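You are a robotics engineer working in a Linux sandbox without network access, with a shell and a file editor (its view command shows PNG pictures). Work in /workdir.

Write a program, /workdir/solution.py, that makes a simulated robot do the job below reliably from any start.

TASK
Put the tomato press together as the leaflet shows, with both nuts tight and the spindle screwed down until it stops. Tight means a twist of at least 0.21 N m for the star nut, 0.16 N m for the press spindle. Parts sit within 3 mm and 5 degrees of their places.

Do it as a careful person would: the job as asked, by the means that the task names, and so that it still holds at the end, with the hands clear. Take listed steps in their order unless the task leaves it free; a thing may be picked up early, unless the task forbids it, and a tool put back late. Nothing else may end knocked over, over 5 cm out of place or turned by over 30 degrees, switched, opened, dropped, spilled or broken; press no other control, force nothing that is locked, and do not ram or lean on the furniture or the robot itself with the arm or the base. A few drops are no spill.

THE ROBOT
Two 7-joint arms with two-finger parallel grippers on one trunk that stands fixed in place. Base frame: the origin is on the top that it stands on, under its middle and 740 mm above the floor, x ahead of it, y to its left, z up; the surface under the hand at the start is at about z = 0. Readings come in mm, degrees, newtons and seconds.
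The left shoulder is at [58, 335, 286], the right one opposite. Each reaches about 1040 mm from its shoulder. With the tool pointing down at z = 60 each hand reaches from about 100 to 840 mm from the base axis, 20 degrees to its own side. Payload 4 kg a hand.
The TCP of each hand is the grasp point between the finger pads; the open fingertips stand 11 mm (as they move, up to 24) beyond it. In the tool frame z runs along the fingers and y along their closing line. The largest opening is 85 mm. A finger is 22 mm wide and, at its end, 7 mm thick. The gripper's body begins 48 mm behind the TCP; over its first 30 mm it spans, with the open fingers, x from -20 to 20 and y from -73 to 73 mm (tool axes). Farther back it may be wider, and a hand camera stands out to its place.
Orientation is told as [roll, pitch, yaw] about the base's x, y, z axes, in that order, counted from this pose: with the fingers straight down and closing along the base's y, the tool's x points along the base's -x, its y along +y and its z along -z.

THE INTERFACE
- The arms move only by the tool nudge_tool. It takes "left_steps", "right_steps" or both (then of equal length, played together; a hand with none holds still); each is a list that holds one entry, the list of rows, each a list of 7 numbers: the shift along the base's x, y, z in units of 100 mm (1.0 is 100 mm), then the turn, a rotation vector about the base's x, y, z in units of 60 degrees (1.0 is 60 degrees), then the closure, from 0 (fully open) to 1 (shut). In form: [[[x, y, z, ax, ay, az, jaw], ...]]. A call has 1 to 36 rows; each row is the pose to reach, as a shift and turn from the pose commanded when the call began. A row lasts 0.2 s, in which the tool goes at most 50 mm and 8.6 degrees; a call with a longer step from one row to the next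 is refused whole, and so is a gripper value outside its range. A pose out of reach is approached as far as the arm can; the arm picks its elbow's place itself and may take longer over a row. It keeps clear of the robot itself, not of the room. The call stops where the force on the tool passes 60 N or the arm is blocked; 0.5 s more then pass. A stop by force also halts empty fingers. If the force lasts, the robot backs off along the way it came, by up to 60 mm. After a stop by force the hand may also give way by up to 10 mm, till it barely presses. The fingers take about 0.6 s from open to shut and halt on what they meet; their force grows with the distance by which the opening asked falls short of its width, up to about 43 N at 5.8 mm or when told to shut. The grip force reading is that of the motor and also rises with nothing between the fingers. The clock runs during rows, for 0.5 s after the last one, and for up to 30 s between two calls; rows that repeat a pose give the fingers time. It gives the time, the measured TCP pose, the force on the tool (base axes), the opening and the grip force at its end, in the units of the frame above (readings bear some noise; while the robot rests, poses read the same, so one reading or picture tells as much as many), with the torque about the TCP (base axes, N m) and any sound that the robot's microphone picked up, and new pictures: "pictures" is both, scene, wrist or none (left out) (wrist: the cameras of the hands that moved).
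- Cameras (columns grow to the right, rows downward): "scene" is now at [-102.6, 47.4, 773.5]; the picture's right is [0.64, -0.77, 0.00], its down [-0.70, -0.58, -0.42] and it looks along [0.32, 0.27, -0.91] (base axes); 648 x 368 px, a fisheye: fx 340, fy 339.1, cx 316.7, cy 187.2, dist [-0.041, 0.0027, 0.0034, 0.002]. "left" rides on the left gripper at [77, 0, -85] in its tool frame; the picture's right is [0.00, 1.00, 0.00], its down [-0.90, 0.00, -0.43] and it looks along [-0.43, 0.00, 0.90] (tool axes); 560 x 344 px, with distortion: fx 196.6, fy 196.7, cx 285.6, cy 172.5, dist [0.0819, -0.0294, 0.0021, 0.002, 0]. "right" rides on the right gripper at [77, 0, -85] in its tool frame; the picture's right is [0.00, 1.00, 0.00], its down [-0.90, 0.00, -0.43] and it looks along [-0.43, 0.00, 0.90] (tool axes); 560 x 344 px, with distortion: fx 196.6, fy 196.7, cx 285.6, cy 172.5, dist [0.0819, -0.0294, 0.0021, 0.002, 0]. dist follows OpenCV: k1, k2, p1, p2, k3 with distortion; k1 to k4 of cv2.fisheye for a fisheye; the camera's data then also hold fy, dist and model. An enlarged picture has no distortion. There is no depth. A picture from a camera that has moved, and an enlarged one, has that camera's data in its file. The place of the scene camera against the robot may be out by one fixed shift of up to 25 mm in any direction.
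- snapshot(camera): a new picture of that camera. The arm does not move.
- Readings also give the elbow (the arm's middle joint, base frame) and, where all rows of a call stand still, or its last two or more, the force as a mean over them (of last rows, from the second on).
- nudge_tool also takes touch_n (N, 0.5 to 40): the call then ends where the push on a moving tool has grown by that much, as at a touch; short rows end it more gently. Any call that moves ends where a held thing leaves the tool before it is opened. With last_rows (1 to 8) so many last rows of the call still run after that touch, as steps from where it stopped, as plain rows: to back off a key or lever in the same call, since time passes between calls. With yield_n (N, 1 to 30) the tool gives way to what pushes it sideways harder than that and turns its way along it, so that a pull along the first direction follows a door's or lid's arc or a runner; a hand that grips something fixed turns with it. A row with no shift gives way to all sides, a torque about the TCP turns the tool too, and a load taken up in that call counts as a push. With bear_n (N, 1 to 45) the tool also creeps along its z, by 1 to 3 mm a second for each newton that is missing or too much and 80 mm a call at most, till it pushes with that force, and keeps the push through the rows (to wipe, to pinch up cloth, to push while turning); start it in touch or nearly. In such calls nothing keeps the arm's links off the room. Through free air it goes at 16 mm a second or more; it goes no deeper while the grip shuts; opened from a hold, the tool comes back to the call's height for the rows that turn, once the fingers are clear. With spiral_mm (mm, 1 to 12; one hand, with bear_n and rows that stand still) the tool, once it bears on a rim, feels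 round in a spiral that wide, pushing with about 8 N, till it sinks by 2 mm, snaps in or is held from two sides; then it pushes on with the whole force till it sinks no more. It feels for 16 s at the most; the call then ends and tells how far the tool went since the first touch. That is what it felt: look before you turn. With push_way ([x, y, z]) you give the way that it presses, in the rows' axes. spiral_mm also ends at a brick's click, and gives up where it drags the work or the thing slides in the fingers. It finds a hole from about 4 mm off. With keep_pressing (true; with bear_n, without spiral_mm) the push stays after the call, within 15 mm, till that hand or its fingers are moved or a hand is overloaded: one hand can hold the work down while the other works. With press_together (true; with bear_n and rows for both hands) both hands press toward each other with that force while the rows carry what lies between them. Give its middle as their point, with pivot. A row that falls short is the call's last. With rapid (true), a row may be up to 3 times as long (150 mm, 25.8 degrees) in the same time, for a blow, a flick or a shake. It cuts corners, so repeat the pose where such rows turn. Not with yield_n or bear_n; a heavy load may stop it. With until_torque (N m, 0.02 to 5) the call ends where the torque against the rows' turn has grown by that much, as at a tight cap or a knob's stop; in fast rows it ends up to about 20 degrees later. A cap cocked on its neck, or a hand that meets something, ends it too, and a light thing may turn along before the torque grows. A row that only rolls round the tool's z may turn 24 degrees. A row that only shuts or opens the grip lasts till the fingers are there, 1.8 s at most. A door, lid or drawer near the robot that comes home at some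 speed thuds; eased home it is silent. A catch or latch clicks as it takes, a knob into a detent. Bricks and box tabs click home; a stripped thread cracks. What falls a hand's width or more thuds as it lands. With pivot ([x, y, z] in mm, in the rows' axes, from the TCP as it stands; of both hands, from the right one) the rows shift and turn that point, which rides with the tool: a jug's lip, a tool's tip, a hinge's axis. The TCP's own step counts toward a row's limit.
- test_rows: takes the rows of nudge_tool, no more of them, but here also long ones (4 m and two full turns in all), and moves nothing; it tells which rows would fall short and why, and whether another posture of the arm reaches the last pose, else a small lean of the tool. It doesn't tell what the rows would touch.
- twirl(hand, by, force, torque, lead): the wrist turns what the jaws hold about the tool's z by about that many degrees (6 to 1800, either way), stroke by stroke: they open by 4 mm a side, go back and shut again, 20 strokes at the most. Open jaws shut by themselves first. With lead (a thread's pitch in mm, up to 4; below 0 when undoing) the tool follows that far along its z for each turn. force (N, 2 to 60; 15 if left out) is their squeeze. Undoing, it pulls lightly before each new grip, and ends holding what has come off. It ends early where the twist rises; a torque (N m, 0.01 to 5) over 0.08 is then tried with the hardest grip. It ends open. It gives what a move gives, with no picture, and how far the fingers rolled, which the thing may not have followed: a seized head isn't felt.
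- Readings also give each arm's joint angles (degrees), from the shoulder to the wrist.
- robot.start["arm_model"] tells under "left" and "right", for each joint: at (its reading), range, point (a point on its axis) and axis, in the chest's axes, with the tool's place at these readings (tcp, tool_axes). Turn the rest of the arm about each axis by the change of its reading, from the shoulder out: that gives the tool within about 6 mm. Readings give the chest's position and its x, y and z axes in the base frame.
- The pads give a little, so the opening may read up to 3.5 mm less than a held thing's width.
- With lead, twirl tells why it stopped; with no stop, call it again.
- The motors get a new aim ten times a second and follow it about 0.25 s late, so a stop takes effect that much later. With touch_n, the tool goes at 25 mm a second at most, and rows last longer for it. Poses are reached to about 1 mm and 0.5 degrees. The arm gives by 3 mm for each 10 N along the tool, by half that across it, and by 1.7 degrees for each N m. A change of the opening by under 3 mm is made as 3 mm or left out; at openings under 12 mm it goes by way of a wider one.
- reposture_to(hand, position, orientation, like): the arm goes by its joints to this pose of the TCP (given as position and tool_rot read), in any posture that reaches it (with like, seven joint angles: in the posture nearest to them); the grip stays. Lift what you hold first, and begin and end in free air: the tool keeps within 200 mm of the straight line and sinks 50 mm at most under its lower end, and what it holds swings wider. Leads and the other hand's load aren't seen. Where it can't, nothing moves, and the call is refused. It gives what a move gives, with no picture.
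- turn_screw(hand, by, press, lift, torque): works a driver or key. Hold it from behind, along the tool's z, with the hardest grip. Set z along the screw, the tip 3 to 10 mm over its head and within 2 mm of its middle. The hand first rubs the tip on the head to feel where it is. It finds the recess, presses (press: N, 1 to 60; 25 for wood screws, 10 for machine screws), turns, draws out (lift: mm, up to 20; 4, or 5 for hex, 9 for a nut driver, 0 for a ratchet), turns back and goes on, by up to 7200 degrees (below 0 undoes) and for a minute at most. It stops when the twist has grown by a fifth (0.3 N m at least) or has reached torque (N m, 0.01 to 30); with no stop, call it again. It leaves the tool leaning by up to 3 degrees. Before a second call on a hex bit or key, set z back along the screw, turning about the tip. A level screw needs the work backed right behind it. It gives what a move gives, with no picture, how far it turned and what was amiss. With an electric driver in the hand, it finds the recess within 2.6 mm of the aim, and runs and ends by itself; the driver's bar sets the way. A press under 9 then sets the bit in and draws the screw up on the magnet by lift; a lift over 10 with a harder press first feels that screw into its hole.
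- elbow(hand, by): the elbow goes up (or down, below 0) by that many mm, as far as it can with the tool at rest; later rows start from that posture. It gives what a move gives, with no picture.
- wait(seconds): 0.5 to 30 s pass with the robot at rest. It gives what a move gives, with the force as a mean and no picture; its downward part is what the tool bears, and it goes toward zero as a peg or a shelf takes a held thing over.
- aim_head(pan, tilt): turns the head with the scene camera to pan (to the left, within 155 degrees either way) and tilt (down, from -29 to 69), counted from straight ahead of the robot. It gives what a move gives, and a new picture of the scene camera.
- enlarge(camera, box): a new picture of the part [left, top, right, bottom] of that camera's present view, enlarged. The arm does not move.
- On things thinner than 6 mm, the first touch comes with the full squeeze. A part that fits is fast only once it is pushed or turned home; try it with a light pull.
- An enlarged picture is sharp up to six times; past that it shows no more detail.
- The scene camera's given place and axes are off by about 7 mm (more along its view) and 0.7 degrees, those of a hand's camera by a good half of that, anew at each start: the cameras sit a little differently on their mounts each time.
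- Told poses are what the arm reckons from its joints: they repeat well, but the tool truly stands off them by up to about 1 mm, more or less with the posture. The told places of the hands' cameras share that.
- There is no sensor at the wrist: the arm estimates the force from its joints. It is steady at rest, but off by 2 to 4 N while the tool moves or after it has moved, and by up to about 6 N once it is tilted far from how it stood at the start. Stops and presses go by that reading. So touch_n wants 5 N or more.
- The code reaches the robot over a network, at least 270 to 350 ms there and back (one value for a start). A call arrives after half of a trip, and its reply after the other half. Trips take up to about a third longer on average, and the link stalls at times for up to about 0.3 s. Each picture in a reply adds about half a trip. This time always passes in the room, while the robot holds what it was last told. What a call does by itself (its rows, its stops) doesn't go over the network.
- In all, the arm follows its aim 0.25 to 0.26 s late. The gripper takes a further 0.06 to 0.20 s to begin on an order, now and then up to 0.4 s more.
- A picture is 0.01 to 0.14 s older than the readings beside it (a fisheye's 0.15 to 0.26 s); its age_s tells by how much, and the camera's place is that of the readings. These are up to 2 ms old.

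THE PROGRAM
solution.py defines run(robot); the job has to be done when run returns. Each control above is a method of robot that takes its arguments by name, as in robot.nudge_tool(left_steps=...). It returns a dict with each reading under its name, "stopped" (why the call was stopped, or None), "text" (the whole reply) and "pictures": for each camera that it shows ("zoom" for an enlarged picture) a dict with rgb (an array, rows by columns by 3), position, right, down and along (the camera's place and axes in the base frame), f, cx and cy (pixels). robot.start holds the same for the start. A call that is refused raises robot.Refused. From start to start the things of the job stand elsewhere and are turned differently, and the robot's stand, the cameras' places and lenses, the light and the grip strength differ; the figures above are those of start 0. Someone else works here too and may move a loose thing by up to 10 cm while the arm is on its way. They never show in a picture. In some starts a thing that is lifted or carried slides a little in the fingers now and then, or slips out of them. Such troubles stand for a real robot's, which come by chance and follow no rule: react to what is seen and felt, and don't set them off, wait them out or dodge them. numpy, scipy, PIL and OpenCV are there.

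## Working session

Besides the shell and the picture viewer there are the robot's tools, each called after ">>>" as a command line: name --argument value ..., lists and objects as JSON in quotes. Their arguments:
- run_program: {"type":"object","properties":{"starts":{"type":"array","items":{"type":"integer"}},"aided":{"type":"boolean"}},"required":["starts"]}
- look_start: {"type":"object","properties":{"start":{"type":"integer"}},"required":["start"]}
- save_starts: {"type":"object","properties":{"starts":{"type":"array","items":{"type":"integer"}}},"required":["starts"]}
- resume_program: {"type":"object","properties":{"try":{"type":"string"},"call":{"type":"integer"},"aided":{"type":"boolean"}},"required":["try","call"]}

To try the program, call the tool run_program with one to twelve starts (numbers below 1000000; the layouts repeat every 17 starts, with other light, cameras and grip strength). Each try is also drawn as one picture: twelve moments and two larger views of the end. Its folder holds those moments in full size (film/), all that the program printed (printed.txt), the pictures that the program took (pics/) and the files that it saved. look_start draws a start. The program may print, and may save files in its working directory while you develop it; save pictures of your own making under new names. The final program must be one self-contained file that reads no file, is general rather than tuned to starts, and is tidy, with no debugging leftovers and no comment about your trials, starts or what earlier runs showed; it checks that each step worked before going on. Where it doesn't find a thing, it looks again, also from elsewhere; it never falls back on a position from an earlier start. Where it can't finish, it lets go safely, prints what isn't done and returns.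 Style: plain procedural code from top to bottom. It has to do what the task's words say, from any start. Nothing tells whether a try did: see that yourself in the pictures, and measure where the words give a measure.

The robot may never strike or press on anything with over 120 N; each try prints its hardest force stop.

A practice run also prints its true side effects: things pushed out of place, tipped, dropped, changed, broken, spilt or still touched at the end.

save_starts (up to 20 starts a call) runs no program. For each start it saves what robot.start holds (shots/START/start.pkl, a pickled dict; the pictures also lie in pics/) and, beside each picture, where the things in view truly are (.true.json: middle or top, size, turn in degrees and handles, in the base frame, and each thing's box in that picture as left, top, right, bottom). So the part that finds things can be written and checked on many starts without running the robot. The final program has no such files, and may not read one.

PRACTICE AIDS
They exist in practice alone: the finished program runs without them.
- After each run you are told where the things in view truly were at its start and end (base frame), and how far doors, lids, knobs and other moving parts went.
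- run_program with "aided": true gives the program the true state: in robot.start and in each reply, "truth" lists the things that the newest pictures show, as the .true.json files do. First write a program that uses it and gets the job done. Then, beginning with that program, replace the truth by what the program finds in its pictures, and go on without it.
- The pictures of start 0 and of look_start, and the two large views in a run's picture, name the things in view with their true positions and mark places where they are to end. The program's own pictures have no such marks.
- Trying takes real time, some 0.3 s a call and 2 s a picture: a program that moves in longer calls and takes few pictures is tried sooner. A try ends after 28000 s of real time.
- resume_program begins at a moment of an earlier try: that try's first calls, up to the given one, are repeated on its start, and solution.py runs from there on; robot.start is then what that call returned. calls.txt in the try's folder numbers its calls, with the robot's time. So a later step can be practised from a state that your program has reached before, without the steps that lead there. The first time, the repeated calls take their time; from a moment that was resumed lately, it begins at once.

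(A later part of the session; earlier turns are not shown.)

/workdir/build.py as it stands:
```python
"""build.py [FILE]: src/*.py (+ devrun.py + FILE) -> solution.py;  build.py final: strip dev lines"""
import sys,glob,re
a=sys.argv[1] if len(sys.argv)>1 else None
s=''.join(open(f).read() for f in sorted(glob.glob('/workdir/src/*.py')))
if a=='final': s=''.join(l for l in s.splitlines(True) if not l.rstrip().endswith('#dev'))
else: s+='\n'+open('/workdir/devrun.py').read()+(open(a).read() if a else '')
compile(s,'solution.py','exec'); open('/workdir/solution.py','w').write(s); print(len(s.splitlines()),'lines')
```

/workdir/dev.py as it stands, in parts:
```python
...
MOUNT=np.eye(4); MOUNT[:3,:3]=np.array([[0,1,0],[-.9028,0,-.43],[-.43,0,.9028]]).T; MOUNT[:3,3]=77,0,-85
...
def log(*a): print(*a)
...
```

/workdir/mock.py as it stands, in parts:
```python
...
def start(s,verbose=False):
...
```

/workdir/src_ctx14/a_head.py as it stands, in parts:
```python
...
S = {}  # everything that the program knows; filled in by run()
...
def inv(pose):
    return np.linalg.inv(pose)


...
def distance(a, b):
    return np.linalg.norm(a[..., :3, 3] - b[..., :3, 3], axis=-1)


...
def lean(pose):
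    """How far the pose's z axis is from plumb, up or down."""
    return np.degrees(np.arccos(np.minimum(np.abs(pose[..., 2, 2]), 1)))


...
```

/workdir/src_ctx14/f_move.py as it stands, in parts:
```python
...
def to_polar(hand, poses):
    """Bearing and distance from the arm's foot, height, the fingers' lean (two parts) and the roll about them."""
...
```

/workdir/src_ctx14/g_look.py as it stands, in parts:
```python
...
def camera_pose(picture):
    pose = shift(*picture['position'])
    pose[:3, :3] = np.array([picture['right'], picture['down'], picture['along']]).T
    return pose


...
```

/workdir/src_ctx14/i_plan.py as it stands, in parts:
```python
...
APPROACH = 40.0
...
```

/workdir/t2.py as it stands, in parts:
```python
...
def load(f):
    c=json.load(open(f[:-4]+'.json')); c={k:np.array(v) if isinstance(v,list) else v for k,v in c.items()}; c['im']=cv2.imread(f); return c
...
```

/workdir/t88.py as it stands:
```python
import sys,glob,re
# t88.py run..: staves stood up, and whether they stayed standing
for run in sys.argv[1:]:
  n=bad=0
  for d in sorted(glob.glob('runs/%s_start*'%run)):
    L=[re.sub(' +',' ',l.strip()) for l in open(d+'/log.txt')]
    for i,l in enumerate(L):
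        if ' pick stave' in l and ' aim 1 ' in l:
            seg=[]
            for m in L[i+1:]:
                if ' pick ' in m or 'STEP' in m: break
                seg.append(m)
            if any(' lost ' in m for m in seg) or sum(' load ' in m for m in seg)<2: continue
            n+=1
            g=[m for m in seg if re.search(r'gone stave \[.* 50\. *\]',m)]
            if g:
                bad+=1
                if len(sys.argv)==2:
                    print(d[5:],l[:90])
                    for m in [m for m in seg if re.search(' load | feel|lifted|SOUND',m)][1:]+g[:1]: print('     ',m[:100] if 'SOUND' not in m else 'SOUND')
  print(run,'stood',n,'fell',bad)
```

View /workdir/pics/a.png

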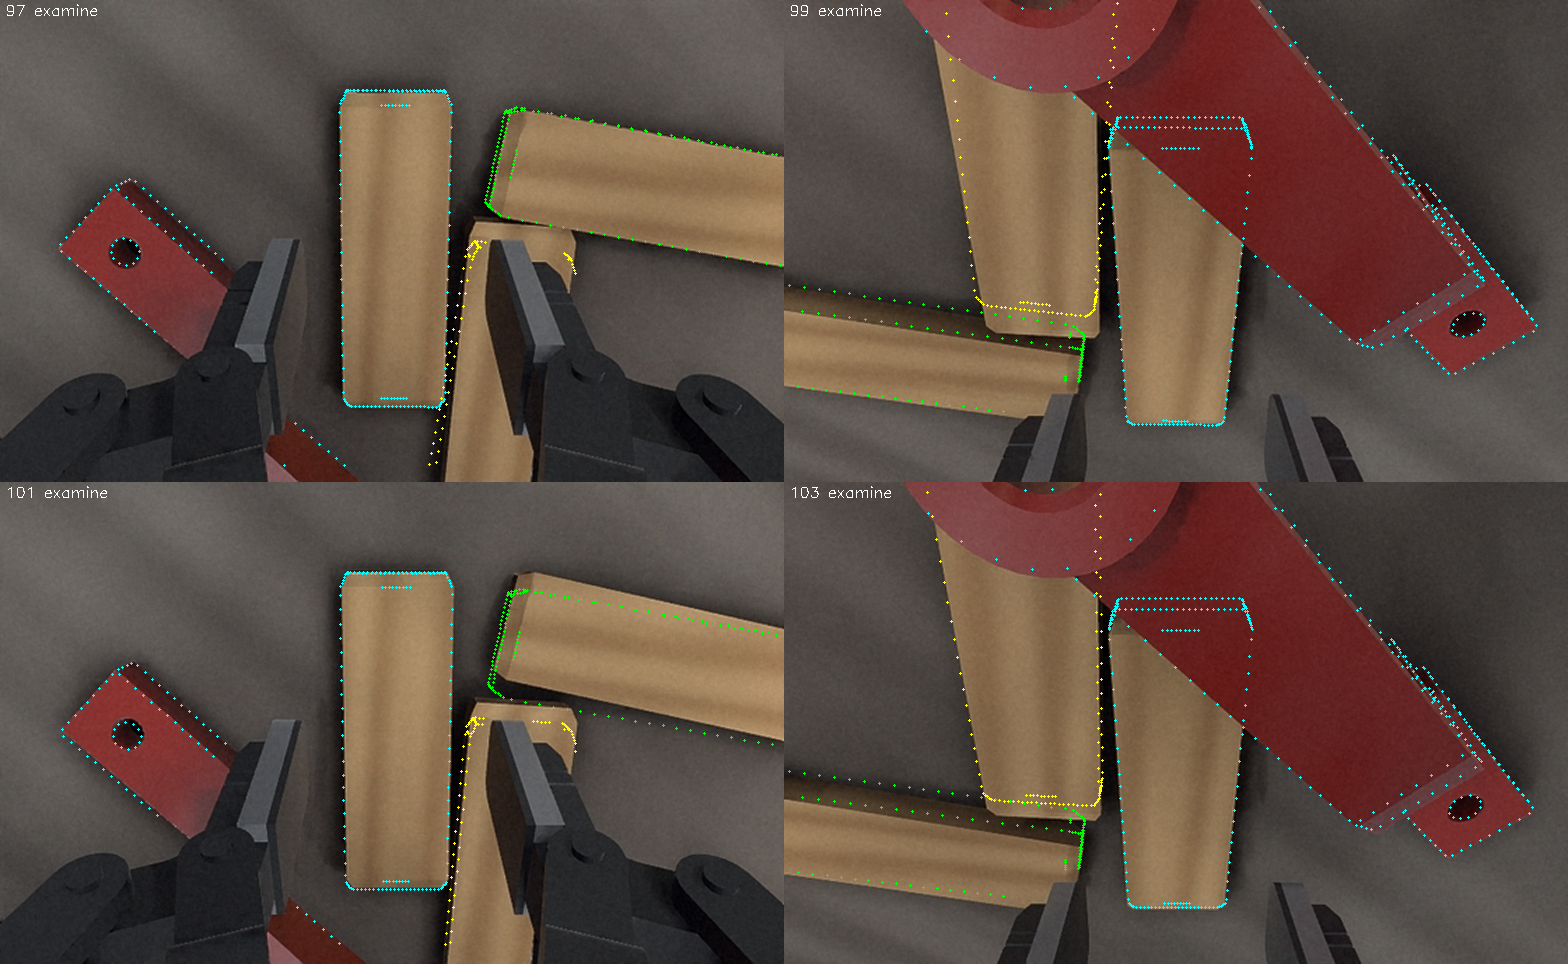

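```bash
cd /workdir && cat > t97.py <<'EOF'
"""t97.py RUN: count hunts (lost parts) and toppled staves from the camera poses alone"""
from dev import *
d0=pickle.load(open('shots/0/start.pkl','rb')); S['arm']=d0['arm_model']
def tools(d):
    fs=sorted(glob.glob(d+'/pics/*_zoom.json'),key=lambda f:int(f.split('/')[-1].split('_')[0]))
    return fs,np.array([camera_pose(json.load(open(f)))@inv(MOUNT) for f in fs])
for run in sys.argv[1:]:
  H=T=N=0
  for d in sorted(glob.glob('runs/%s_start*'%run)):
    fs,P=tools(d); hunts=[]
    for hand,ref in (('left',6),('right',3)):
        pol=to_polar(hand,P); dz=pol[ref,2]-430
        z=pol[:,2]-dz
        ok=(np.abs(z[:,None]-[230,300,370,330,400,470]).min(1)<3.5)&(np.abs(pol[:,3])<1.6)&(np.abs((pol[:,4]+6)%12-6)<1.6)&(np.abs((pol[:,5]+27.5)%55-27.5)<2)&(np.abs((pol[:,1]-200)%40-20)<11)
        hunts+=[i for i in np.flatnonzero(ok) if i>10]
    hunts=sorted(set(hunts)); low=np.flatnonzero(P[:,2,3]<175)
    ep=[i for k,i in enumerate(hunts) if k==0 or ((low>hunts[k-1])&(low<i)).any()]
    ln=lean(P); xy=P[:,:2,3]; fell=[]; stood=0
    for i in range(12,len(P)-4):   # set-down: two pictures at one place up high, then one low, tool leaning
        if ln[i]>30 and distance(P[i-1],P[i-2])<.5 and 70<P[i,2,3]<135 and P[i-1,2,3]-P[i,2,3]>80 and np.linalg.norm(xy[i]-xy[i-1])<140:
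            stood+=1
            tip=P[i+1:i+5,:3,3]+APPROACH*P[i+1:i+5,:3,2]
            if not ((np.linalg.norm(tip[:,:2]-xy[i],axis=1)<22)&(np.abs(tip[:,2]-78)<14)).any(): fell.append(i)
    lg=open(d+'/log.txt').read() if os.path.exists(d+'/log.txt') else None
    print(d[5:],'hunts',len(ep),[fs[i].split('/')[-1][:3] for i in ep],'stood',stood,'not retaken',[fs[i].split('/')[-1][:3] for i in fell],'' if lg is None else '| log lost %d'%lg.count(' lost '))
    H+=len(ep);T+=len(fell);N+=stood
  print(run,'hunts',H,'stood',N,'not retaken',T)
EOF
python3 t97.py 027 025 026 2>&1 | cut -c1-170
```

```text
027_start212 hunts 2 ['389', '676'] stood 9 not retaken ['103', '180', '224', '288', '331', '423', '485', '539', '581'] | log lost 2
027_start213 hunts 2 ['392', '403'] stood 9 not retaken ['120', '160', '217', '265', '320', '357', '421', '458', '502'] | log lost 2
027_start214 hunts 0 [] stood 6 not retaken ['205', '262', '303', '322', '359', '400'] | log lost 0
027_start215 hunts 5 ['469', '585', '617', '690', '717'] stood 10 not retaken ['098', '142', '200', '239', '278', '322', '387', '432', '500', '548'] | log lost 3
027_start216 hunts 3 ['192', '224', '400'] stood 11 not retaken ['100', '151', '208', '241', '287', '324', '366', '415', '452', '527', '586'] | log lost 3
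027_start217 hunts 0 [] stood 10 not retaken ['115', '155', '196', '251', '306', '361', '414', '472', '510', '548'] | log lost 0
027_start218 hunts 0 [] stood 10 not retaken ['103', '145', '188', '247', '284', '339', '393', '446', '483', '532'] | log lost 0
027_start219 hunts 0 [] stood 10 not retaken ['141', '180', '219', '256', '315', '373', '428', '468', '505', '552'] | log lost 0
027_start220 hunts 2 ['153', '333'] stood 8 not retaken ['169', '212', '319', '386', '422', '476', '530', '569'] | log lost 2
027_start221 hunts 0 [] stood 9 not retaken ['148', '201', '238', '297', '337', '374', '411', '455', '536'] | log lost 0
027_start222 hunts 5 ['156', '511', '529', '578', '724'] stood 9 not retaken ['173', '218', '273', '329', '436', '472', '544', '593', '633'] | log lost 5
027_start223 hunts 2 ['400', '686'] stood 9 not retaken ['150', '189', '245', '285', '325', '362', '416', '453', '511'] | log lost 2
027 hunts 21 stood 110 not retaken 110
025_start130 hunts 1 ['433'] stood 11 not retaken ['095', '139', '165', '221', '260', '299', '355', '397', '448', '484', '531'] | log lost 1
025_start131 hunts 0 [] stood 13 not retaken ['109', '150', '170', '211', '230', '250', '288', '326', '364', '417', '454', '530', '571'] | log lost 0
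025_start132 hunts 2 ['053', '472'] stood 10 not retaken ['119', '162', '201', '258', '312', '366', '419', '487', '523', '561'] | log lost 2
025_start133 hunts 0 [] stood 11 not retaken ['113', '158', '199', '254', '302', '358', '412', '465', '501', '526', '571'] | log lost 0
025_start134 hunts 0 [] stood 11 not retaken ['142', '184', '225', '265', '327', '381', '405', '461', '501', '539', '594'] | log lost 0
025_start135 hunts 1 ['364'] stood 8 not retaken ['176', '217', '275', '313', '380', '437', '493', '530'] | log lost 1
025_start136 hunts 0 [] stood 9 not retaken ['146', '185', '224', '283', '321', '358', '395', '434', '499'] | log lost 0
025_start137 hunts 0 [] stood 7 not retaken ['153', '199', '255', '311', '348', '408', '522'] | log lost 0
025_start138 hunts 0 [] stood 9 not retaken ['159', '197', '256', '310', '350', '389', '426', '463', '502'] | log lost 0
025_start139 hunts 0 [] stood 9 not retaken ['155', '211', '250', '288', '342', '403', '440', '511', '560'] | log lost 0
025_start140 hunts 1 ['642'] stood 9 not retaken ['202', '245', '319', '356', '395', '432', '492', '539', '593'] | log lost 0
025_start141 hunts 2 ['101', '634'] stood 10 not retaken ['125', '168', '224', '269', '313', '372', '412', '466', '503', '577'] | log lost 2
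025 hunts 7 stood 117 not retaken 117
026_start200 hunts 0 [] stood 10 not retaken ['111', '152', '191', '247', '301', '355', '409', '466', '505', '542'] 
026_start201 hunts 0 [] stood 10 not retaken ['106', '152', '196', '251', '299', '357', '411', '464', '500', '549'] 
026_start202 hunts 0 [] stood 10 not retaken ['149', '197', '236', '273', '328', '365', '423', '460', '496', '551'] 
026_start203 hunts 3 ['417', '431', '595'] stood 8 not retaken ['178', '224', '281', '338', '375', '446', '518', '558'] 
026_start204 hunts 0 [] stood 10 not retaken ['152', '191', '252', '271', '309', '345', '383', '419', '458', '538'] 
026_start205 hunts 0 [] stood 9 not retaken ['163', '219', '274', '331', '394', '452', '507', '544', '563'] 
026_start206 hunts 2 ['273', '371'] stood 11 not retaken ['159', '197', '256', '288', '332', '386', '427', '448', '485', '523', '580'] 
026_start207 hunts 0 [] stood 11 not retaken ['151', '197', '217', '272', '291', '329', '383', '440', '476', '551', '601'] 
026_start208 hunts 1 ['658'] stood 9 not retaken ['209', '268', '325', '362', '401', '459', '500', '568', '612'] 
026_start209 hunts 0 [] stood 10 not retaken ['103', '153', '192', '232', '271', '327', '364', '417', '454', '530'] 
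026_start210 hunts 3 ['493', '596', '686'] stood 12 not retaken ['173', '215', '257', '313', '350', '392', '416', '457', '526', '582', '613', '650'] 
026_start211 hunts 1 ['070'] stood 11 not retaken ['140', '201', '243', '280', '338', '375', '393', '447', '501', '537', '637'] 
026 hunts 10 stood 121 not retaken 121
```

```bash
cd /workdir && cat > tt.py <<'EOF'
from dev import *
d='runs/027_start217'
fs=sorted(glob.glob(d+'/pics/*_zoom.json'),key=lambda f:int(f.split('/')[-1].split('_')[0]))
P=np.array([camera_pose(json.load(open(f)))@inv(MOUNT) for f in fs]); i=[k for k,f in enumerate(fs) if '/115_' in f][0]
print(APPROACH)
for k in range(i-2,i+6): print(k,P[k,:3,3],lean(P[k]).round(),P[k,:3,3]+APPROACH*P[k,:3,2])
EOF
python3 tt.py
```

```text
40.0
29 [ 99.07 758.77 205.14] 57.0 [132.16 764.79 183.49]
30 [ 99.07 758.77 205.21] 57.0 [132.13 764.78 183.53]
31 [ 98.92 758.49  96.06] 57.0 [131.89 764.37  74.18]
32 [118.09 776.91 152.17] 15.0 [119.89 766.65 113.55]
33 [116.56 778.   142.71] 15.0 [118.02 767.67 104.09]
34 [ 37.86 585.33 237.39] 15.0 [ 40.3  575.16 198.78]
35 [ 37.89 585.53 237.29] 15.0 [ 40.34 575.36 198.68]
36 [ 38.3  585.48 152.93] 16.0 [ 40.9  574.96 114.43]
```

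```bash
cd /workdir && sed -i 's/<22)&(np.abs(tip\[:,2\]-78)<14))/<36)\&(np.abs(tip[:,2]-P[i,2,3]-5)<22)\&(ln[i+1:i+5]<17)\&(distance(P[i:i+4],P[i+1:i+5])<30))/' t97.py && python3 t97.py 027 025 026 2>&1 | cut -c1-130; python3 t88.py 025 | grep "^025" | cut -c1-60
```

```text
027_start212 hunts 2 ['389', '676'] stood 9 not retaken ['103'] | log lost 2
027_start213 hunts 2 ['392', '403'] stood 9 not retaken [] | log lost 2
027_start214 hunts 0 [] stood 6 not retaken ['303'] | log lost 0
027_start215 hunts 5 ['469', '585', '617', '690', '717'] stood 10 not retaken [] | log lost 3
027_start216 hunts 3 ['192', '224', '400'] stood 11 not retaken [] | log lost 3
027_start217 hunts 0 [] stood 10 not retaken [] | log lost 0
027_start218 hunts 0 [] stood 10 not retaken [] | log lost 0
027_start219 hunts 0 [] stood 10 not retaken [] | log lost 0
027_start220 hunts 2 ['153', '333'] stood 8 not retaken [] | log lost 2
027_start221 hunts 0 [] stood 9 not retaken [] | log lost 0
027_start222 hunts 5 ['156', '511', '529', '578', '724'] stood 9 not retaken ['329'] | log lost 5
027_start223 hunts 2 ['400', '686'] stood 9 not retaken [] | log lost 2
027 hunts 21 stood 110 not retaken 3
025_start130 hunts 1 ['433'] stood 11 not retaken ['139'] | log lost 1
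025_start131 hunts 0 [] stood 13 not retaken ['150', '211', '230'] | log lost 0
025_start132 hunts 2 ['053', '472'] stood 10 not retaken [] | log lost 2
025_start133 hunts 0 [] stood 11 not retaken ['501'] | log lost 0
025_start134 hunts 0 [] stood 11 not retaken ['381'] | log lost 0
025_start135 hunts 1 ['364'] stood 8 not retaken [] | log lost 1
025_start136 hunts 0 [] stood 9 not retaken [] | log lost 0
025_start137 hunts 0 [] stood 7 not retaken [] | log lost 0
025_start138 hunts 0 [] stood 9 not retaken [] | log lost 0
025_start139 hunts 0 [] stood 9 not retaken [] | log lost 0
025_start140 hunts 1 ['642'] stood 9 not retaken [] | log lost 0
025_start141 hunts 2 ['101', '634'] stood 10 not retaken ['168'] | log lost 2
025 hunts 7 stood 117 not retaken 7
026_start200 hunts 0 [] stood 10 not retaken [] 
026_start201 hunts 0 [] stood 10 not retaken [] 
026_start202 hunts 0 [] stood 10 not retaken [] 
026_start203 hunts 3 ['417', '431', '595'] stood 8 not retaken [] 
026_start204 hunts 0 [] stood 10 not retaken ['252'] 
026_start205 hunts 0 [] stood 9 not retaken ['544'] 
026_start206 hunts 2 ['273', '371'] stood 11 not retaken ['427'] 
026_start207 hunts 0 [] stood 11 not retaken ['197', '272'] 
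026_start208 hunts 1 ['658'] stood 9 not retaken [] 
026_start209 hunts 0 [] stood 10 not retaken [] 
026_start210 hunts 3 ['493', '596', '686'] stood 12 not retaken ['392'] 
026_start211 hunts 1 ['070'] stood 11 not retaken ['375'] 
026 hunts 10 stood 121 not retaken 7
025_start130 224 pick stave left [5.00e-01 7.05e+02 5.00e+00
025_start131 229 pick stave left [102.9 657.3 5. ] aim 1 lea
025_start131 343 pick stave left [ 99.6 813.8 5. ] aim 1 lea
025_start131 374 pick stave left [ 33.4 757.9 5. ] aim 1 lea
025_start133 1008 pick stave left [ 271.8 1132.9 5. ] aim 1 
025_start134 726 pick stave left [564.5 398.1 5. ] aim 1 lea
025_start141 275 pick stave left [ 82.1 636.1 5. ] aim 1 lea
025 stood 118 fell 7
```

```bash
cd /workdir && python3 build.py final && cmp solution.py final_v1.py && echo same && grep -n "^import\|^from\|print(\|open(\|truth\|pickle" solution.py | cut -c1-150; grep -n "#" solution.py | grep -v "# -----" | sed 's/.*# /# /' | cut -c1-150; grep -n -i "trial\|earlier\|layout\|start [0-9]\|debug\|todo" solution.py | cut -c1-140
```

```text
2461 lines
same
5:import functools
7:import cv2
8:import numpy as np
9:from scipy.spatial.transform import Rotation
2450:            print('Not done: %s, %d of %d in the press.' % (kind, len(seated), COUNTS[kind]))
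2452:            print('Not done: %s on its thread, but not surely tight.' % kind)
# everything that the program knows; filled in by run()
# the tool with its fingers straight down
# the colours that pictures are sorted into
# an edge that is seen nearly end on counts for less
# the inside of the base, above the table
# from the base's middle to that of a pocket
# from the base's middle to a post
# the length of table, from the wall, that the press's parts are laid out on
# with their lobes, which tell when they are held close to the camera
# for each kind: a colour that it shows at a point, and the turn after which it looks the same
# the ways a kind may rest, if not just upright on the table: its tilt about x and the height of its support
# the tilts at which a part may come to rest on the bare table after a fall
# the table's map, in cells of 5 mm
# how far over its seat a part first meets the press
# the thread's pitch, the twist (N m) that leaves it safely tight, the part's height in the end and that of the fingertips that turn it
# above all that may stand loose on the table
# how much lower than thought a load may hang while it isn't known how it sits in the hand
# its metal end hides the dark middle
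# what has fallen may lie in any way and look like something else, so from then on a find has to fit well
# a grip may mount a thing, stand it up, only carry it, or only drag or push it
# how deep the pads reach, from the top (1) or from the bottom (-1), with which leans, and the width there
# the heights and widths at which a part may be pinched across its axis, and with the distance from that, along it
# the camera would meet the table before the part stands
# an arm has the most freedom at middling distances, with its fingers leaning outward farther out and inward nearer
# a nut is too short to show how it leans
# it hardly shows a small turn between the pads
# its pocket, right behind it, has much the same outline
# fits that are near each other and about as good are averaged
# the post, or the yoke's foot on it
# feeling round would swing a stave between the pads
# the wrist strays over many strokes, so the open fingers go back to the thread's axis
# another part may have fallen in its way
# seconds, after which the job is given up
# for each hand, the lookouts round its arm's foot: bearing, distance and the fingers' lean
```

>>> run_program --starts '[224,225,226,227,228,229,230,231,232,233,234,235]'

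```text
start 224: the program ran to its end; ended at 1791 s after 709 calls; force stops 0; side effects: none; picture: runs/028_start224/film.png
truly, at the start (base frame, mm): press base middle [393.0, 229.0, 56.0], turned -135.0 degrees; basket stave middle [709.0, 642.0, 5.0], turned 32.0 degrees; basket stave middle [580.0, 199.0, 5.0], turned -57.0 degrees; basket stave middle [513.0, 387.0, 31.0], turned 149.0 degrees; basket stave middle [417.0, 697.0, 5.0], turned -44.0 degrees; basket stave middle [566.0, 610.0, 5.0], turned 111.0 degrees; basket stave middle [726.0, 264.0, 5.0], turned -152.0 degrees; basket stave middle [352.0, 494.0, 5.0], turned 165.0 degrees; basket stave middle [414.0, 568.0, 50.0], turned 70.0 degrees; basket stave middle [604.0, 400.0, 5.0], turned -66.0 degrees; basket stave middle [800.0, 574.0, 5.0], turned 150.0 degrees; pressing plate middle [65.0, -150.0, 34.0], turned -37.0 degrees; thrust block middle [390.0, 30.0, 23.0], turned 33.0 degrees; basket hoop middle [186.0, 73.0, 8.0], turned -134.0 degrees; press yoke middle [654.0, 364.0, 32.0], turned -135.0 degrees; star nut middle [477.0, 104.0, 11.0], turned -161.0 degrees
truly, at the end (base frame, mm): press base middle [393.0, 229.0, 56.0], turned -135.0 degrees; basket stave middle [345.0, 195.0, 68.0], turned -63.0 degrees; basket stave middle [455.0, 250.0, 68.0], turned -63.0 degrees; basket stave middle [409.0, 162.0, 68.0], turned -171.0 degrees; basket stave middle [460.0, 212.0, 68.0], turned -99.0 degrees; basket stave middle [428.0, 276.0, 68.0], turned -27.0 degrees; basket stave middle [390.0, 283.0, 68.0], turned -171.0 degrees; basket stave middle [443.0, 179.0, 68.0], turned -135.0 degrees; basket stave middle [372.0, 168.0, 68.0], turned -27.0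 degrees; basket stave middle [340.0, 232.0, 68.0], turned -99.0 degrees; basket stave middle [357.0, 266.0, 68.0], turned -135.0 degrees; pressing plate middle [400.0, 222.0, 52.0], turned 8.0 degrees; thrust block middle [401.0, 222.0, 98.0], turned 63.0 degrees; basket hoop middle [399.0, 224.0, 112.0], turned -120.0 degrees; press yoke middle [399.0, 222.0, 120.0], turned -135.0 degrees; star nut middle [496.0, 317.0, 111.0], turned -86.0 degrees

start 225: the program ran to its end; ended at 1963 s after 777 calls; force stops 0; side effects: none; picture: runs/028_start225/film.png
truly, at the start (base frame, mm): press base middle [252.0, 229.0, 56.0], turned -135.0 degrees; basket stave middle [225.0, 513.0, 50.0], turned 77.0 degrees; basket stave middle [342.0, 566.0, 5.0], turned 161.0 degrees; basket stave middle [234.0, 395.0, 5.0], turned -112.0 degrees; basket stave middle [419.0, 399.0, 30.0], turned -141.0 degrees; basket stave middle [318.0, 481.0, 5.0], turned 123.0 degrees; basket stave middle [50.0, 437.0, 5.0], turned 84.0 degrees; basket stave middle [604.0, 236.0, 5.0], turned -166.0 degrees; basket stave middle [532.0, 645.0, 5.0], turned 108.0 degrees; basket stave middle [571.0, 487.0, 5.0], turned 128.0 degrees; basket stave middle [430.0, 328.0, 5.0], turned 137.0 degrees; pressing plate middle [-125.0, -80.0, 34.0], turned 106.0 degrees; thrust block middle [49.0, -231.0, 23.0], turned -66.0 degrees; basket hoop middle [-96.0, 142.0, 8.0], turned -48.0 degrees; press yoke middle [544.0, 331.0, 32.0], turned -148.0 degrees; star nut middle [421.0, 136.0, 11.0], turned -122.0 degrees
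truly, at the end (base frame, mm): press base middle [252.0, 229.0, 56.0], turned -135.0 degrees; basket stave middle [231.0, 168.0, 68.0], turned -27.0 degrees; basket stave middle [302.0, 179.0, 68.0], turned -135.0 degrees; basket stave middle [319.0, 212.0, 68.0], turned 81.0 degrees; basket stave middle [313.0, 249.0, 68.0], turned 117.0 degrees; basket stave middle [215.0, 265.0, 68.0], turned 45.0 degrees; basket stave middle [268.0, 162.0, 68.0], turned 9.0 degrees; basket stave middle [198.0, 232.0, 68.0], turned 81.0 degrees; basket stave middle [204.0, 194.0, 68.0], turned -63.0 degrees; basket stave middle [249.0, 282.0, 68.0], turned 9.0 degrees; basket stave middle [286.0, 276.0, 68.0], turned 153.0 degrees; pressing plate middle [259.0, 222.0, 52.0], turned 1.0 degrees; thrust block middle [258.0, 222.0, 98.0], turned -36.0 degrees; basket hoop middle [258.0, 222.0, 112.0], turned 90.0 degrees; press yoke middle [260.0, 222.0, 120.0], turned -135.0 degrees; star nut middle [354.0, 317.0, 111.0], turned -134.0 degrees

start 226: the program ran to its end; ended at 2174 s after 824 calls; force stops 0; side effects: none; picture: runs/028_start226/film.png
truly, at the start (base frame, mm): press base middle [266.0, 540.0, 56.0], turned -90.0 degrees; basket stave middle [300.0, 782.0, 5.0], turned -152.0 degrees; basket stave middle [349.0, 1041.0, 5.0], turned 174.0 degrees; basket stave middle [81.0, 638.0, 5.0], turned 91.0 degrees; basket stave middle [431.0, 761.0, 5.0], turned 90.0 degrees; basket stave middle [84.0, 496.0, 5.0], turned -124.0 degrees; basket stave middle [40.0, 806.0, 5.0], turned 5.0 degrees; basket stave middle [76.0, 978.0, 5.0], turned -150.0 degrees; basket stave middle [517.0, 853.0, 5.0], turned 43.0 degrees; basket stave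 middle [421.0, 609.0, 5.0], turned 152.0 degrees; basket stave middle [423.0, 504.0, 5.0], turned 6.0 degrees; pressing plate middle [169.0, 80.0, 34.0], turned -170.0 degrees; thrust block middle [519.0, 206.0, 23.0], turned -10.0 degrees; basket hoop middle [240.0, 280.0, 8.0], turned -90.0 degrees; press yoke middle [355.0, 820.0, 32.0], turned -90.0 degrees; star nut middle [360.0, 76.0, 11.0], turned 136.0 degrees
truly, at the end (base frame, mm): press base middle [266.0, 540.0, 56.0], turned -90.0 degrees; basket stave middle [227.0, 504.0, 68.0], turned -54.0 degrees; basket stave middle [215.0, 540.0, 68.0], turned 90.0 degrees; basket stave middle [325.0, 504.0, 68.0], turned 54.0 degrees; basket stave middle [257.0, 598.0, 68.0], turned 18.0 degrees; basket stave middle [295.0, 482.0, 68.0], turned -162.0 degrees; basket stave middle [295.0, 598.0, 68.0], turned 162.0 degrees; basket stave middle [227.0, 576.0, 68.0], turned -126.0 degrees; basket stave middle [257.0, 482.0, 68.0], turned -18.0 degrees; basket stave middle [325.0, 576.0, 68.0], turned 126.0 degrees; basket stave middle [337.0, 540.0, 68.0], turned 90.0 degrees; pressing plate middle [276.0, 540.0, 52.0], turned -65.0 degrees; thrust block middle [277.0, 540.0, 98.0], turned 50.0 degrees; basket hoop middle [275.0, 540.0, 112.0], turned -75.0 degrees; press yoke middle [276.0, 540.0, 120.0], turned -90.0 degrees; star nut middle [276.0, 675.0, 111.0], turned -135.0 degrees

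start 227: the program ran to its end; ended at 1944 s after 730 calls; force stops 0; side effects: none; picture: runs/028_start227/film.png
truly, at the start (base frame, mm): press base middle [274.0, 492.0, 56.0], turned 178.0 degrees; basket stave middle [-4.0, 862.0, 5.0], turned -70.0 degrees; basket stave middle [120.0, 782.0, 5.0], turned -149.0 degrees; basket stave middle [36.0, 658.0, 5.0], turned 48.0 degrees; basket stave middle [129.0, 945.0, 5.0], turned 1.0 degrees; basket stave middle [103.0, 884.0, 10.0], turned 20.0 degrees; basket stave middle [491.0, 832.0, 5.0], turned 162.0 degrees; basket stave middle [266.0, 942.0, 5.0], turned 76.0 degrees; basket stave middle [242.0, 642.0, 5.0], turned 79.0 degrees; basket stave middle [427.0, 675.0, 5.0], turned 173.0 degrees; basket stave middle [32.0, 511.0, 5.0], turned 149.0 degrees; pressing plate middle [149.0, 13.0, 34.0], turned 141.0 degrees; thrust block middle [40.0, 201.0, 23.0], turned 168.0 degrees; basket hoop middle [286.0, 283.0, 8.0], turned -98.0 degrees; press yoke middle [355.0, 770.0, 32.0], turned -90.0 degrees; star nut middle [130.0, 271.0, 11.0], turned 109.0 degrees
truly, at the end (base frame, mm): press base middle [321.0, 498.0, 56.0], turned 173.0 degrees; basket stave middle [361.0, 533.0, 68.0], turned 137.0 degrees; basket stave middle [350.0, 435.0, 68.0], turned -151.0 degrees; basket stave middle [278.0, 444.0, 68.0], turned -43.0 degrees; basket stave middle [327.0, 549.0, 68.0], turned -7.0 degrees; basket stave middle [380.0, 500.0, 68.0], turned 101.0 degrees; basket stave middle [264.0, 513.0, 68.0], turned 65.0 degrees; basket stave middle [290.0, 541.0, 68.0], turned 29.0 degrees; basket stave middle [313.0, 428.0, 68.0], turned -7.0 degrees; basket stave middle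 [375.0, 463.0, 68.0], turned -115.0 degrees; basket stave middle [260.0, 476.0, 68.0], turned 101.0 degrees; pressing plate middle [319.0, 488.0, 52.0], turned -105.0 degrees; thrust block middle [320.0, 488.0, 98.0], turned -34.0 degrees; basket hoop middle [319.0, 488.0, 112.0], turned -73.0 degrees; press yoke middle [320.0, 488.0, 120.0], turned -7.0 degrees; star nut middle [454.0, 473.0, 111.0], turned -152.0 degrees

start 228: the program ran to its end; ended at 1779 s after 690 calls; force stops 0; side effects: none; picture: runs/028_start228/film.png
truly, at the start (base frame, mm): press base middle [393.0, 300.0, 56.0], turned -135.0 degrees; basket stave middle [659.0, 536.0, 13.0], turned -56.0 degrees; basket stave middle [711.0, 559.0, 5.0], turned 104.0 degrees; basket stave middle [687.0, 402.0, 5.0], turned -5.0 degrees; basket stave middle [588.0, 281.0, 5.0], turned -3.0 degrees; basket stave middle [836.0, 580.0, 5.0], turned -160.0 degrees; basket stave middle [370.0, 568.0, 5.0], turned 46.0 degrees; basket stave middle [495.0, 676.0, 5.0], turned -32.0 degrees; basket stave middle [625.0, 788.0, 5.0], turned -150.0 degrees; basket stave middle [817.0, 536.0, 50.0], turned -129.0 degrees; basket stave middle [373.0, 137.0, 5.0], turned -121.0 degrees; pressing plate middle [-65.0, 144.0, 34.0], turned -135.0 degrees; thrust block middle [104.0, -187.0, 23.0], turned 16.0 degrees; basket hoop middle [117.0, 189.0, 8.0], turned -131.0 degrees; press yoke middle [654.0, 435.0, 32.0], turned -135.0 degrees; star nut middle [326.0, 63.0, 11.0], turned -116.0 degrees
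truly, at the end (base frame, mm): press base middle [393.0, 300.0, 56.0], turned -135.0 degrees; basket stave middle [340.0, 302.0, 68.0], turned 81.0 degrees; basket stave middle [357.0, 336.0, 68.0], turned -135.0 degrees; basket stave middle [428.0, 347.0, 68.0], turned -27.0 degrees; basket stave middle [460.0, 283.0, 68.0], turned 81.0 degrees; basket stave middle [345.0, 265.0, 68.0], turned 117.0 degrees; basket stave middle [410.0, 232.0, 68.0], turned 9.0 degrees; basket stave middle [455.0, 321.0, 68.0], turned -63.0 degrees; basket stave middle [390.0, 353.0, 68.0], turned -171.0 degrees; basket stave middle [372.0, 238.0, 68.0], turned 153.0 degrees; basket stave middle [443.0, 250.0, 68.0], turned -135.0 degrees; pressing plate middle [400.0, 293.0, 52.0], turned -15.0 degrees; thrust block middle [400.0, 293.0, 98.0], turned 91.0 degrees; basket hoop middle [400.0, 293.0, 112.0], turned -44.0 degrees; press yoke middle [400.0, 292.0, 120.0], turned -135.0 degrees; star nut middle [305.0, 197.0, 111.0], turned -91.0 degrees

start 229: the program ran to its end; ended at 1717 s after 631 calls; force stops 0; side effects: none; picture: runs/028_start229/film.png
truly, at the start (base frame, mm): press base middle [266.0, 490.0, 56.0], turned -90.0 degrees; basket stave middle [156.0, 1006.0, 5.0], turned 124.0 degrees; basket stave middle [310.0, 771.0, 5.0], turned 170.0 degrees; basket stave middle [87.0, 593.0, 5.0], turned 36.0 degrees; basket stave middle [457.0, 649.0, 50.0], turned 104.0 degrees; basket stave middle [405.0, 605.0, 5.0], turned 175.0 degrees; basket stave middle [132.0, 917.0, 5.0], turned 5.0 degrees; basket stave middle [129.0, 736.0, 5.0], turned 169.0 degrees; basket stave middle [317.0, 740.0, 15.0], turned 23.0 degrees;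 basket stave middle [413.0, 511.0, 50.0], turned 168.0 degrees; basket stave middle [101.0, 465.0, 5.0], turned -135.0 degrees; pressing plate middle [242.0, 10.0, 34.0], turned -155.0 degrees; thrust block middle [523.0, 144.0, 23.0], turned 40.0 degrees; basket hoop middle [214.0, 205.0, 8.0], turned -86.0 degrees; press yoke middle [410.0, 833.0, 32.0], turned 87.0 degrees; star nut middle [384.0, 274.0, 11.0], turned 177.0 degrees
truly, at the end (base frame, mm): press base middle [266.0, 490.0, 56.0], turned -90.0 degrees; basket stave middle [257.0, 432.0, 68.0], turned -18.0 degrees; basket stave middle [215.0, 490.0, 68.0], turned -90.0 degrees; basket stave middle [326.0, 526.0, 68.0], turned 126.0 degrees; basket stave middle [325.0, 454.0, 68.0], turned 54.0 degrees; basket stave middle [227.0, 526.0, 68.0], turned -126.0 degrees; basket stave middle [226.0, 454.0, 68.0], turned -55.0 degrees; basket stave middle [257.0, 548.0, 68.0], turned -162.0 degrees; basket stave middle [295.0, 548.0, 68.0], turned -18.0 degrees; basket stave middle [295.0, 432.0, 68.0], turned -162.0 degrees; basket stave middle [337.0, 489.0, 68.0], turned -90.0 degrees; pressing plate middle [276.0, 490.0, 52.0], turned -50.0 degrees; thrust block middle [276.0, 490.0, 98.0], turned 100.0 degrees; basket hoop middle [276.0, 491.0, 112.0], turned -45.0 degrees; press yoke middle [276.0, 490.0, 120.0], turned 89.0 degrees; star nut middle [276.0, 355.0, 111.0], turned 8.0 degrees

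start 230: the program ran to its end; ended at 1753 s after 650 calls; force stops 0; side effects: none; picture: runs/028_start230/film.png
truly, at the start (base frame, mm): press base middle [266.0, 590.0, 56.0], turned -90.0 degrees; basket stave middle [46.0, 789.0, 5.0], turned -178.0 degrees; basket stave middle [286.0, 830.0, 50.0], turned -87.0 degrees; basket stave middle [198.0, 1130.0, 5.0], turned 21.0 degrees; basket stave middle [107.0, 921.0, 11.0], turned -114.0 degrees; basket stave middle [30.0, 1000.0, 5.0], turned -134.0 degrees; basket stave middle [131.0, 969.0, 5.0], turned -157.0 degrees; basket stave middle [315.0, 831.0, 5.0], turned -12.0 degrees; basket stave middle [420.0, 672.0, 5.0], turned -101.0 degrees; basket stave middle [111.0, 873.0, 5.0], turned 86.0 degrees; basket stave middle [99.0, 629.0, 5.0], turned 61.0 degrees; pressing plate middle [164.0, 151.0, 34.0], turned -47.0 degrees; thrust block middle [406.0, 390.0, 23.0], turned 50.0 degrees; basket hoop middle [198.0, 336.0, 8.0], turned -94.0 degrees; press yoke middle [476.0, 969.0, 32.0], turned -62.0 degrees; star nut middle [412.0, 508.0, 11.0], turned -51.0 degrees
truly, at the end (base frame, mm): press base middle [266.0, 590.0, 56.0], turned -90.0 degrees; basket stave middle [338.0, 589.0, 68.0], turned 90.0 degrees; basket stave middle [295.0, 532.0, 68.0], turned -162.0 degrees; basket stave middle [257.0, 532.0, 68.0], turned -18.0 degrees; basket stave middle [258.0, 648.0, 68.0], turned -162.0 degrees; basket stave middle [227.0, 554.0, 68.0], turned 126.0 degrees; basket stave middle [215.0, 590.0, 68.0], turned 90.0 degrees; basket stave middle [227.0, 626.0, 68.0], turned 54.0 degrees; basket stave middle [326.0, 625.0, 68.0], turned 126.0 degrees; basket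 stave middle [295.0, 648.0, 68.0], turned -18.0 degrees; basket stave middle [326.0, 554.0, 68.0], turned -127.0 degrees; pressing plate middle [276.0, 590.0, 52.0], turned 33.0 degrees; thrust block middle [276.0, 589.0, 98.0], turned 95.0 degrees; basket hoop middle [276.0, 590.0, 112.0], turned -168.0 degrees; press yoke middle [276.0, 590.0, 120.0], turned 90.0 degrees; star nut middle [277.0, 725.0, 111.0], turned 70.0 degrees

start 231: the program ran to its end; ended at 1462 s after 542 calls; force stops 0; side effects: none; picture: runs/028_start231/film.png
truly, at the start (base frame, mm): press base middle [193.0, 593.0, 56.0], turned -78.0 degrees; basket stave middle [-1.0, 845.0, 5.0], turned 7.0 degrees; basket stave middle [287.0, 793.0, 50.0], turned 122.0 degrees; basket stave middle [61.0, 711.0, 5.0], turned 37.0 degrees; basket stave middle [63.0, 925.0, 50.0], turned -25.0 degrees; basket stave middle [279.0, 1082.0, 5.0], turned 48.0 degrees; basket stave middle [64.0, 763.0, 50.0], turned 166.0 degrees; basket stave middle [95.0, 1054.0, 5.0], turned 123.0 degrees; basket stave middle [95.0, 989.0, 5.0], turned 150.0 degrees; basket stave middle [208.0, 1068.0, 50.0], turned -84.0 degrees; basket stave middle [113.0, 797.0, 50.0], turned -170.0 degrees; pressing plate middle [149.0, 155.0, 34.0], turned 47.0 degrees; thrust block middle [387.0, 99.0, 23.0], turned 117.0 degrees; basket hoop middle [240.0, 330.0, 8.0], turned -90.0 degrees; press yoke middle [402.0, 768.0, 32.0], turned 84.0 degrees; star nut middle [455.0, 270.0, 11.0], turned 159.0 degrees
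truly, at the end (base frame, mm): press base middle [194.0, 593.0, 56.0], turned -78.0 degrees; basket stave middle [148.0, 620.0, 68.0], turned 66.0 degrees; basket stave middle [263.0, 607.0, 68.0], turned 102.0 degrees; basket stave middle [173.0, 648.0, 68.0], turned 30.0 degrees; basket stave middle [245.0, 640.0, 68.0], turned -42.0 degrees; basket stave middle [197.0, 534.0, 68.0], turned -6.0 degrees; basket stave middle [234.0, 542.0, 68.0], turned 30.0 degrees; basket stave middle [162.0, 550.0, 68.0], turned 138.0 degrees; basket stave middle [144.0, 582.0, 68.0], turned 102.0 degrees; basket stave middle [210.0, 655.0, 68.0], turned -6.0 degrees; basket stave middle [259.0, 569.0, 68.0], turned -114.0 degrees; pressing plate middle [203.0, 595.0, 52.0], turned 178.0 degrees; thrust block middle [203.0, 595.0, 98.0], turned -141.0 degrees; basket hoop middle [203.0, 595.0, 112.0], turned -79.0 degrees; press yoke middle [203.0, 595.0, 120.0], turned 101.0 degrees; star nut middle [176.0, 727.0, 111.0], turned -142.0 degrees

start 232: the program ran to its end; ended at 1739 s after 690 calls; force stops 0; side effects: none; picture: runs/028_start232/film.png
truly, at the start (base frame, mm): press base middle [266.0, 490.0, 56.0], turned -90.0 degrees; basket stave middle [0.0, 706.0, 5.0], turned -164.0 degrees; basket stave middle [421.0, 824.0, 10.0], turned -134.0 degrees; basket stave middle [438.0, 880.0, 5.0], turned 85.0 degrees; basket stave middle [391.0, 974.0, 5.0], turned -72.0 degrees; basket stave middle [422.0, 561.0, 5.0], turned 57.0 degrees; basket stave middle [313.0, 892.0, 12.0], turned 117.0 degrees; basket stave middle [410.0, 751.0, 5.0], turned 54.0 degrees; basket stave middle [207.0, 1046.0, 5.0], turned -92.0 degrees;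 basket stave middle [65.0, 487.0, 5.0], turned 138.0 degrees; basket stave middle [42.0, 905.0, 5.0], turned -66.0 degrees; pressing plate middle [218.0, 26.0, 34.0], turned -20.0 degrees; thrust block middle [382.0, 30.0, 23.0], turned -48.0 degrees; basket hoop middle [200.0, 226.0, 8.0], turned -84.0 degrees; press yoke middle [355.0, 770.0, 32.0], turned -90.0 degrees; star nut middle [326.0, 248.0, 11.0], turned 7.0 degrees
truly, at the end (base frame, mm): press base middle [266.0, 490.0, 56.0], turned -90.0 degrees; basket stave middle [326.0, 454.0, 68.0], turned 54.0 degrees; basket stave middle [325.0, 525.0, 68.0], turned 126.0 degrees; basket stave middle [215.0, 490.0, 68.0], turned 90.0 degrees; basket stave middle [226.0, 454.0, 68.0], turned -54.0 degrees; basket stave middle [337.0, 490.0, 68.0], turned 90.0 degrees; basket stave middle [227.0, 525.0, 68.0], turned 54.0 degrees; basket stave middle [295.0, 548.0, 68.0], turned -18.0 degrees; basket stave middle [257.0, 431.0, 68.0], turned 162.0 degrees; basket stave middle [295.0, 431.0, 68.0], turned 17.0 degrees; basket stave middle [257.0, 548.0, 68.0], turned -162.0 degrees; pressing plate middle [276.0, 489.0, 52.0], turned 85.0 degrees; thrust block middle [276.0, 489.0, 98.0], turned 26.0 degrees; basket hoop middle [276.0, 490.0, 112.0], turned -86.0 degrees; press yoke middle [276.0, 490.0, 120.0], turned -90.0 degrees; star nut middle [276.0, 355.0, 111.0], turned 104.0 degrees

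start 233: the program ran to its end; ended at 1920 s after 719 calls; force stops 0; side effects: none; picture: runs/028_start233/film.png
truly, at the start (base frame, mm): press base middle [266.0, 590.0, 56.0], turned -90.0 degrees; basket stave middle [396.0, 845.0, 5.0], turned 18.0 degrees; basket stave middle [77.0, 875.0, 5.0], turned 70.0 degrees; basket stave middle [252.0, 1087.0, 5.0], turned -80.0 degrees; basket stave middle [102.0, 657.0, 5.0], turned -68.0 degrees; basket stave middle [361.0, 1004.0, 17.0], turned -90.0 degrees; basket stave middle [139.0, 998.0, 5.0], turned -174.0 degrees; basket stave middle [307.0, 827.0, 5.0], turned -1.0 degrees; basket stave middle [60.0, 764.0, 5.0], turned 110.0 degrees; basket stave middle [576.0, 794.0, 5.0], turned -105.0 degrees; basket stave middle [100.0, 814.0, 5.0], turned -94.0 degrees; pressing plate middle [202.0, 92.0, 34.0], turned 91.0 degrees; thrust block middle [356.0, 162.0, 23.0], turned -51.0 degrees; basket hoop middle [224.0, 330.0, 8.0], turned -92.0 degrees; press yoke middle [355.0, 870.0, 32.0], turned -90.0 degrees; star nut middle [52.0, 445.0, 11.0], turned 84.0 degrees
truly, at the end (base frame, mm): press base middle [266.0, 590.0, 56.0], turned -90.0 degrees; basket stave middle [257.0, 532.0, 68.0], turned -18.0 degrees; basket stave middle [326.0, 625.0, 68.0], turned -54.0 degrees; basket stave middle [216.0, 590.0, 68.0], turned -90.0 degrees; basket stave middle [295.0, 532.0, 68.0], turned -162.0 degrees; basket stave middle [295.0, 648.0, 68.0], turned 162.0 degrees; basket stave middle [257.0, 648.0, 68.0], turned 18.0 degrees; basket stave middle [227.0, 554.0, 68.0], turned 126.0 degrees; basket stave middle [326.0, 554.0, 68.0], turned 54.0 degrees; basket stave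 middle [227.0, 625.0, 68.0], turned -126.0 degrees; basket stave middle [337.0, 590.0, 68.0], turned -90.0 degrees; pressing plate middle [276.0, 590.0, 52.0], turned -160.0 degrees; thrust block middle [275.0, 590.0, 98.0], turned 24.0 degrees; basket hoop middle [276.0, 591.0, 112.0], turned -135.0 degrees; press yoke middle [276.0, 591.0, 120.0], turned -90.0 degrees; star nut middle [277.0, 725.0, 111.0], turned 151.0 degrees

start 234: the program ran to its end; ended at 1980 s after 796 calls; force stops 0; side effects: none; picture: runs/028_start234/film.png
truly, at the start (base frame, mm): press base middle [100.0, 606.0, 56.0], turned 175.0 degrees; basket stave middle [203.0, 1143.0, 5.0], turned 131.0 degrees; basket stave middle [98.0, 898.0, 11.0], turned 94.0 degrees; basket stave middle [142.0, 767.0, 5.0], turned -39.0 degrees; basket stave middle [247.0, 735.0, 5.0], turned -95.0 degrees; basket stave middle [371.0, 765.0, 5.0], turned -32.0 degrees; basket stave middle [53.0, 858.0, 5.0], turned -167.0 degrees; basket stave middle [449.0, 816.0, 5.0], turned -176.0 degrees; basket stave middle [303.0, 858.0, 5.0], turned 7.0 degrees; basket stave middle [113.0, 965.0, 5.0], turned 96.0 degrees; basket stave middle [353.0, 835.0, 5.0], turned 156.0 degrees; pressing plate middle [192.0, 154.0, 34.0], turned -75.0 degrees; thrust block middle [435.0, 92.0, 23.0], turned -169.0 degrees; basket hoop middle [373.0, 498.0, 8.0], turned 173.0 degrees; press yoke middle [439.0, 1012.0, 32.0], turned -42.0 degrees; star nut middle [305.0, 290.0, 11.0], turned -99.0 degrees
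truly, at the end (base frame, mm): press base middle [100.0, 606.0, 56.0], turned 175.0 degrees; basket stave middle [43.0, 620.0, 68.0], turned -113.0 degrees; basket stave middle [94.0, 535.0, 68.0], turned -5.0 degrees; basket stave middle [40.0, 582.0, 68.0], turned -77.0 degrees; basket stave middle [59.0, 549.0, 68.0], turned -41.0 degrees; basket stave middle [155.0, 572.0, 68.0], turned 67.0 degrees; basket stave middle [131.0, 543.0, 68.0], turned 31.0 degrees; basket stave middle [104.0, 657.0, 68.0], turned 175.0 degrees; basket stave middle [159.0, 610.0, 68.0], turned 103.0 degrees; basket stave middle [68.0, 648.0, 68.0], turned 31.0 degrees; basket stave middle [139.0, 642.0, 68.0], turned -41.0 degrees; pressing plate middle [100.0, 596.0, 52.0], turned 39.0 degrees; thrust block middle [100.0, 596.0, 98.0], turned -54.0 degrees; basket hoop middle [98.0, 596.0, 112.0], turned -115.0 degrees; press yoke middle [99.0, 596.0, 120.0], turned -5.0 degrees; star nut middle [234.0, 584.0, 111.0], turned -67.0 degrees

start 235: the program ran to its end; ended at 1817 s after 739 calls; force stops 0; side effects: none; picture: runs/028_start235/film.png
truly, at the start (base frame, mm): press base middle [266.0, 590.0, 56.0], turned -90.0 degrees; basket stave middle [236.0, 786.0, 31.0], turned 9.0 degrees; basket stave middle [270.0, 1133.0, 5.0], turned 42.0 degrees; basket stave middle [409.0, 744.0, 5.0], turned -135.0 degrees; basket stave middle [412.0, 664.0, 5.0], turned -103.0 degrees; basket stave middle [399.0, 899.0, 5.0], turned -10.0 degrees; basket stave middle [73.0, 970.0, 5.0], turned 10.0 degrees; basket stave middle [134.0, 1030.0, 5.0], turned -15.0 degrees; basket stave middle [112.0, 653.0, 5.0], turned 110.0 degrees; basket stave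 middle [106.0, 465.0, 5.0], turned -152.0 degrees; basket stave middle [152.0, 853.0, 5.0], turned -2.0 degrees; pressing plate middle [146.0, 176.0, 34.0], turned 171.0 degrees; thrust block middle [356.0, 158.0, 23.0], turned -59.0 degrees; basket hoop middle [240.0, 330.0, 8.0], turned -90.0 degrees; press yoke middle [326.0, 909.0, 32.0], turned -91.0 degrees; star nut middle [425.0, 444.0, 11.0], turned -40.0 degrees
truly, at the end (base frame, mm): press base middle [266.0, 590.0, 56.0], turned -90.0 degrees; basket stave middle [325.0, 554.0, 68.0], turned -126.0 degrees; basket stave middle [226.0, 554.0, 68.0], turned -54.0 degrees; basket stave middle [295.0, 648.0, 68.0], turned 162.0 degrees; basket stave middle [326.0, 625.0, 68.0], turned -54.0 degrees; basket stave middle [227.0, 626.0, 68.0], turned -126.0 degrees; basket stave middle [257.0, 648.0, 68.0], turned -162.0 degrees; basket stave middle [215.0, 590.0, 68.0], turned 90.0 degrees; basket stave middle [337.0, 590.0, 68.0], turned 90.0 degrees; basket stave middle [295.0, 532.0, 68.0], turned -162.0 degrees; basket stave middle [257.0, 532.0, 68.0], turned 162.0 degrees; pressing plate middle [276.0, 589.0, 52.0], turned -84.0 degrees; thrust block middle [276.0, 590.0, 98.0], turned 15.0 degrees; basket hoop middle [276.0, 589.0, 112.0], turned -121.0 degrees; press yoke middle [276.0, 591.0, 120.0], turned -90.0 degrees; star nut middle [276.0, 455.0, 111.0], turned 41.0 degrees
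```

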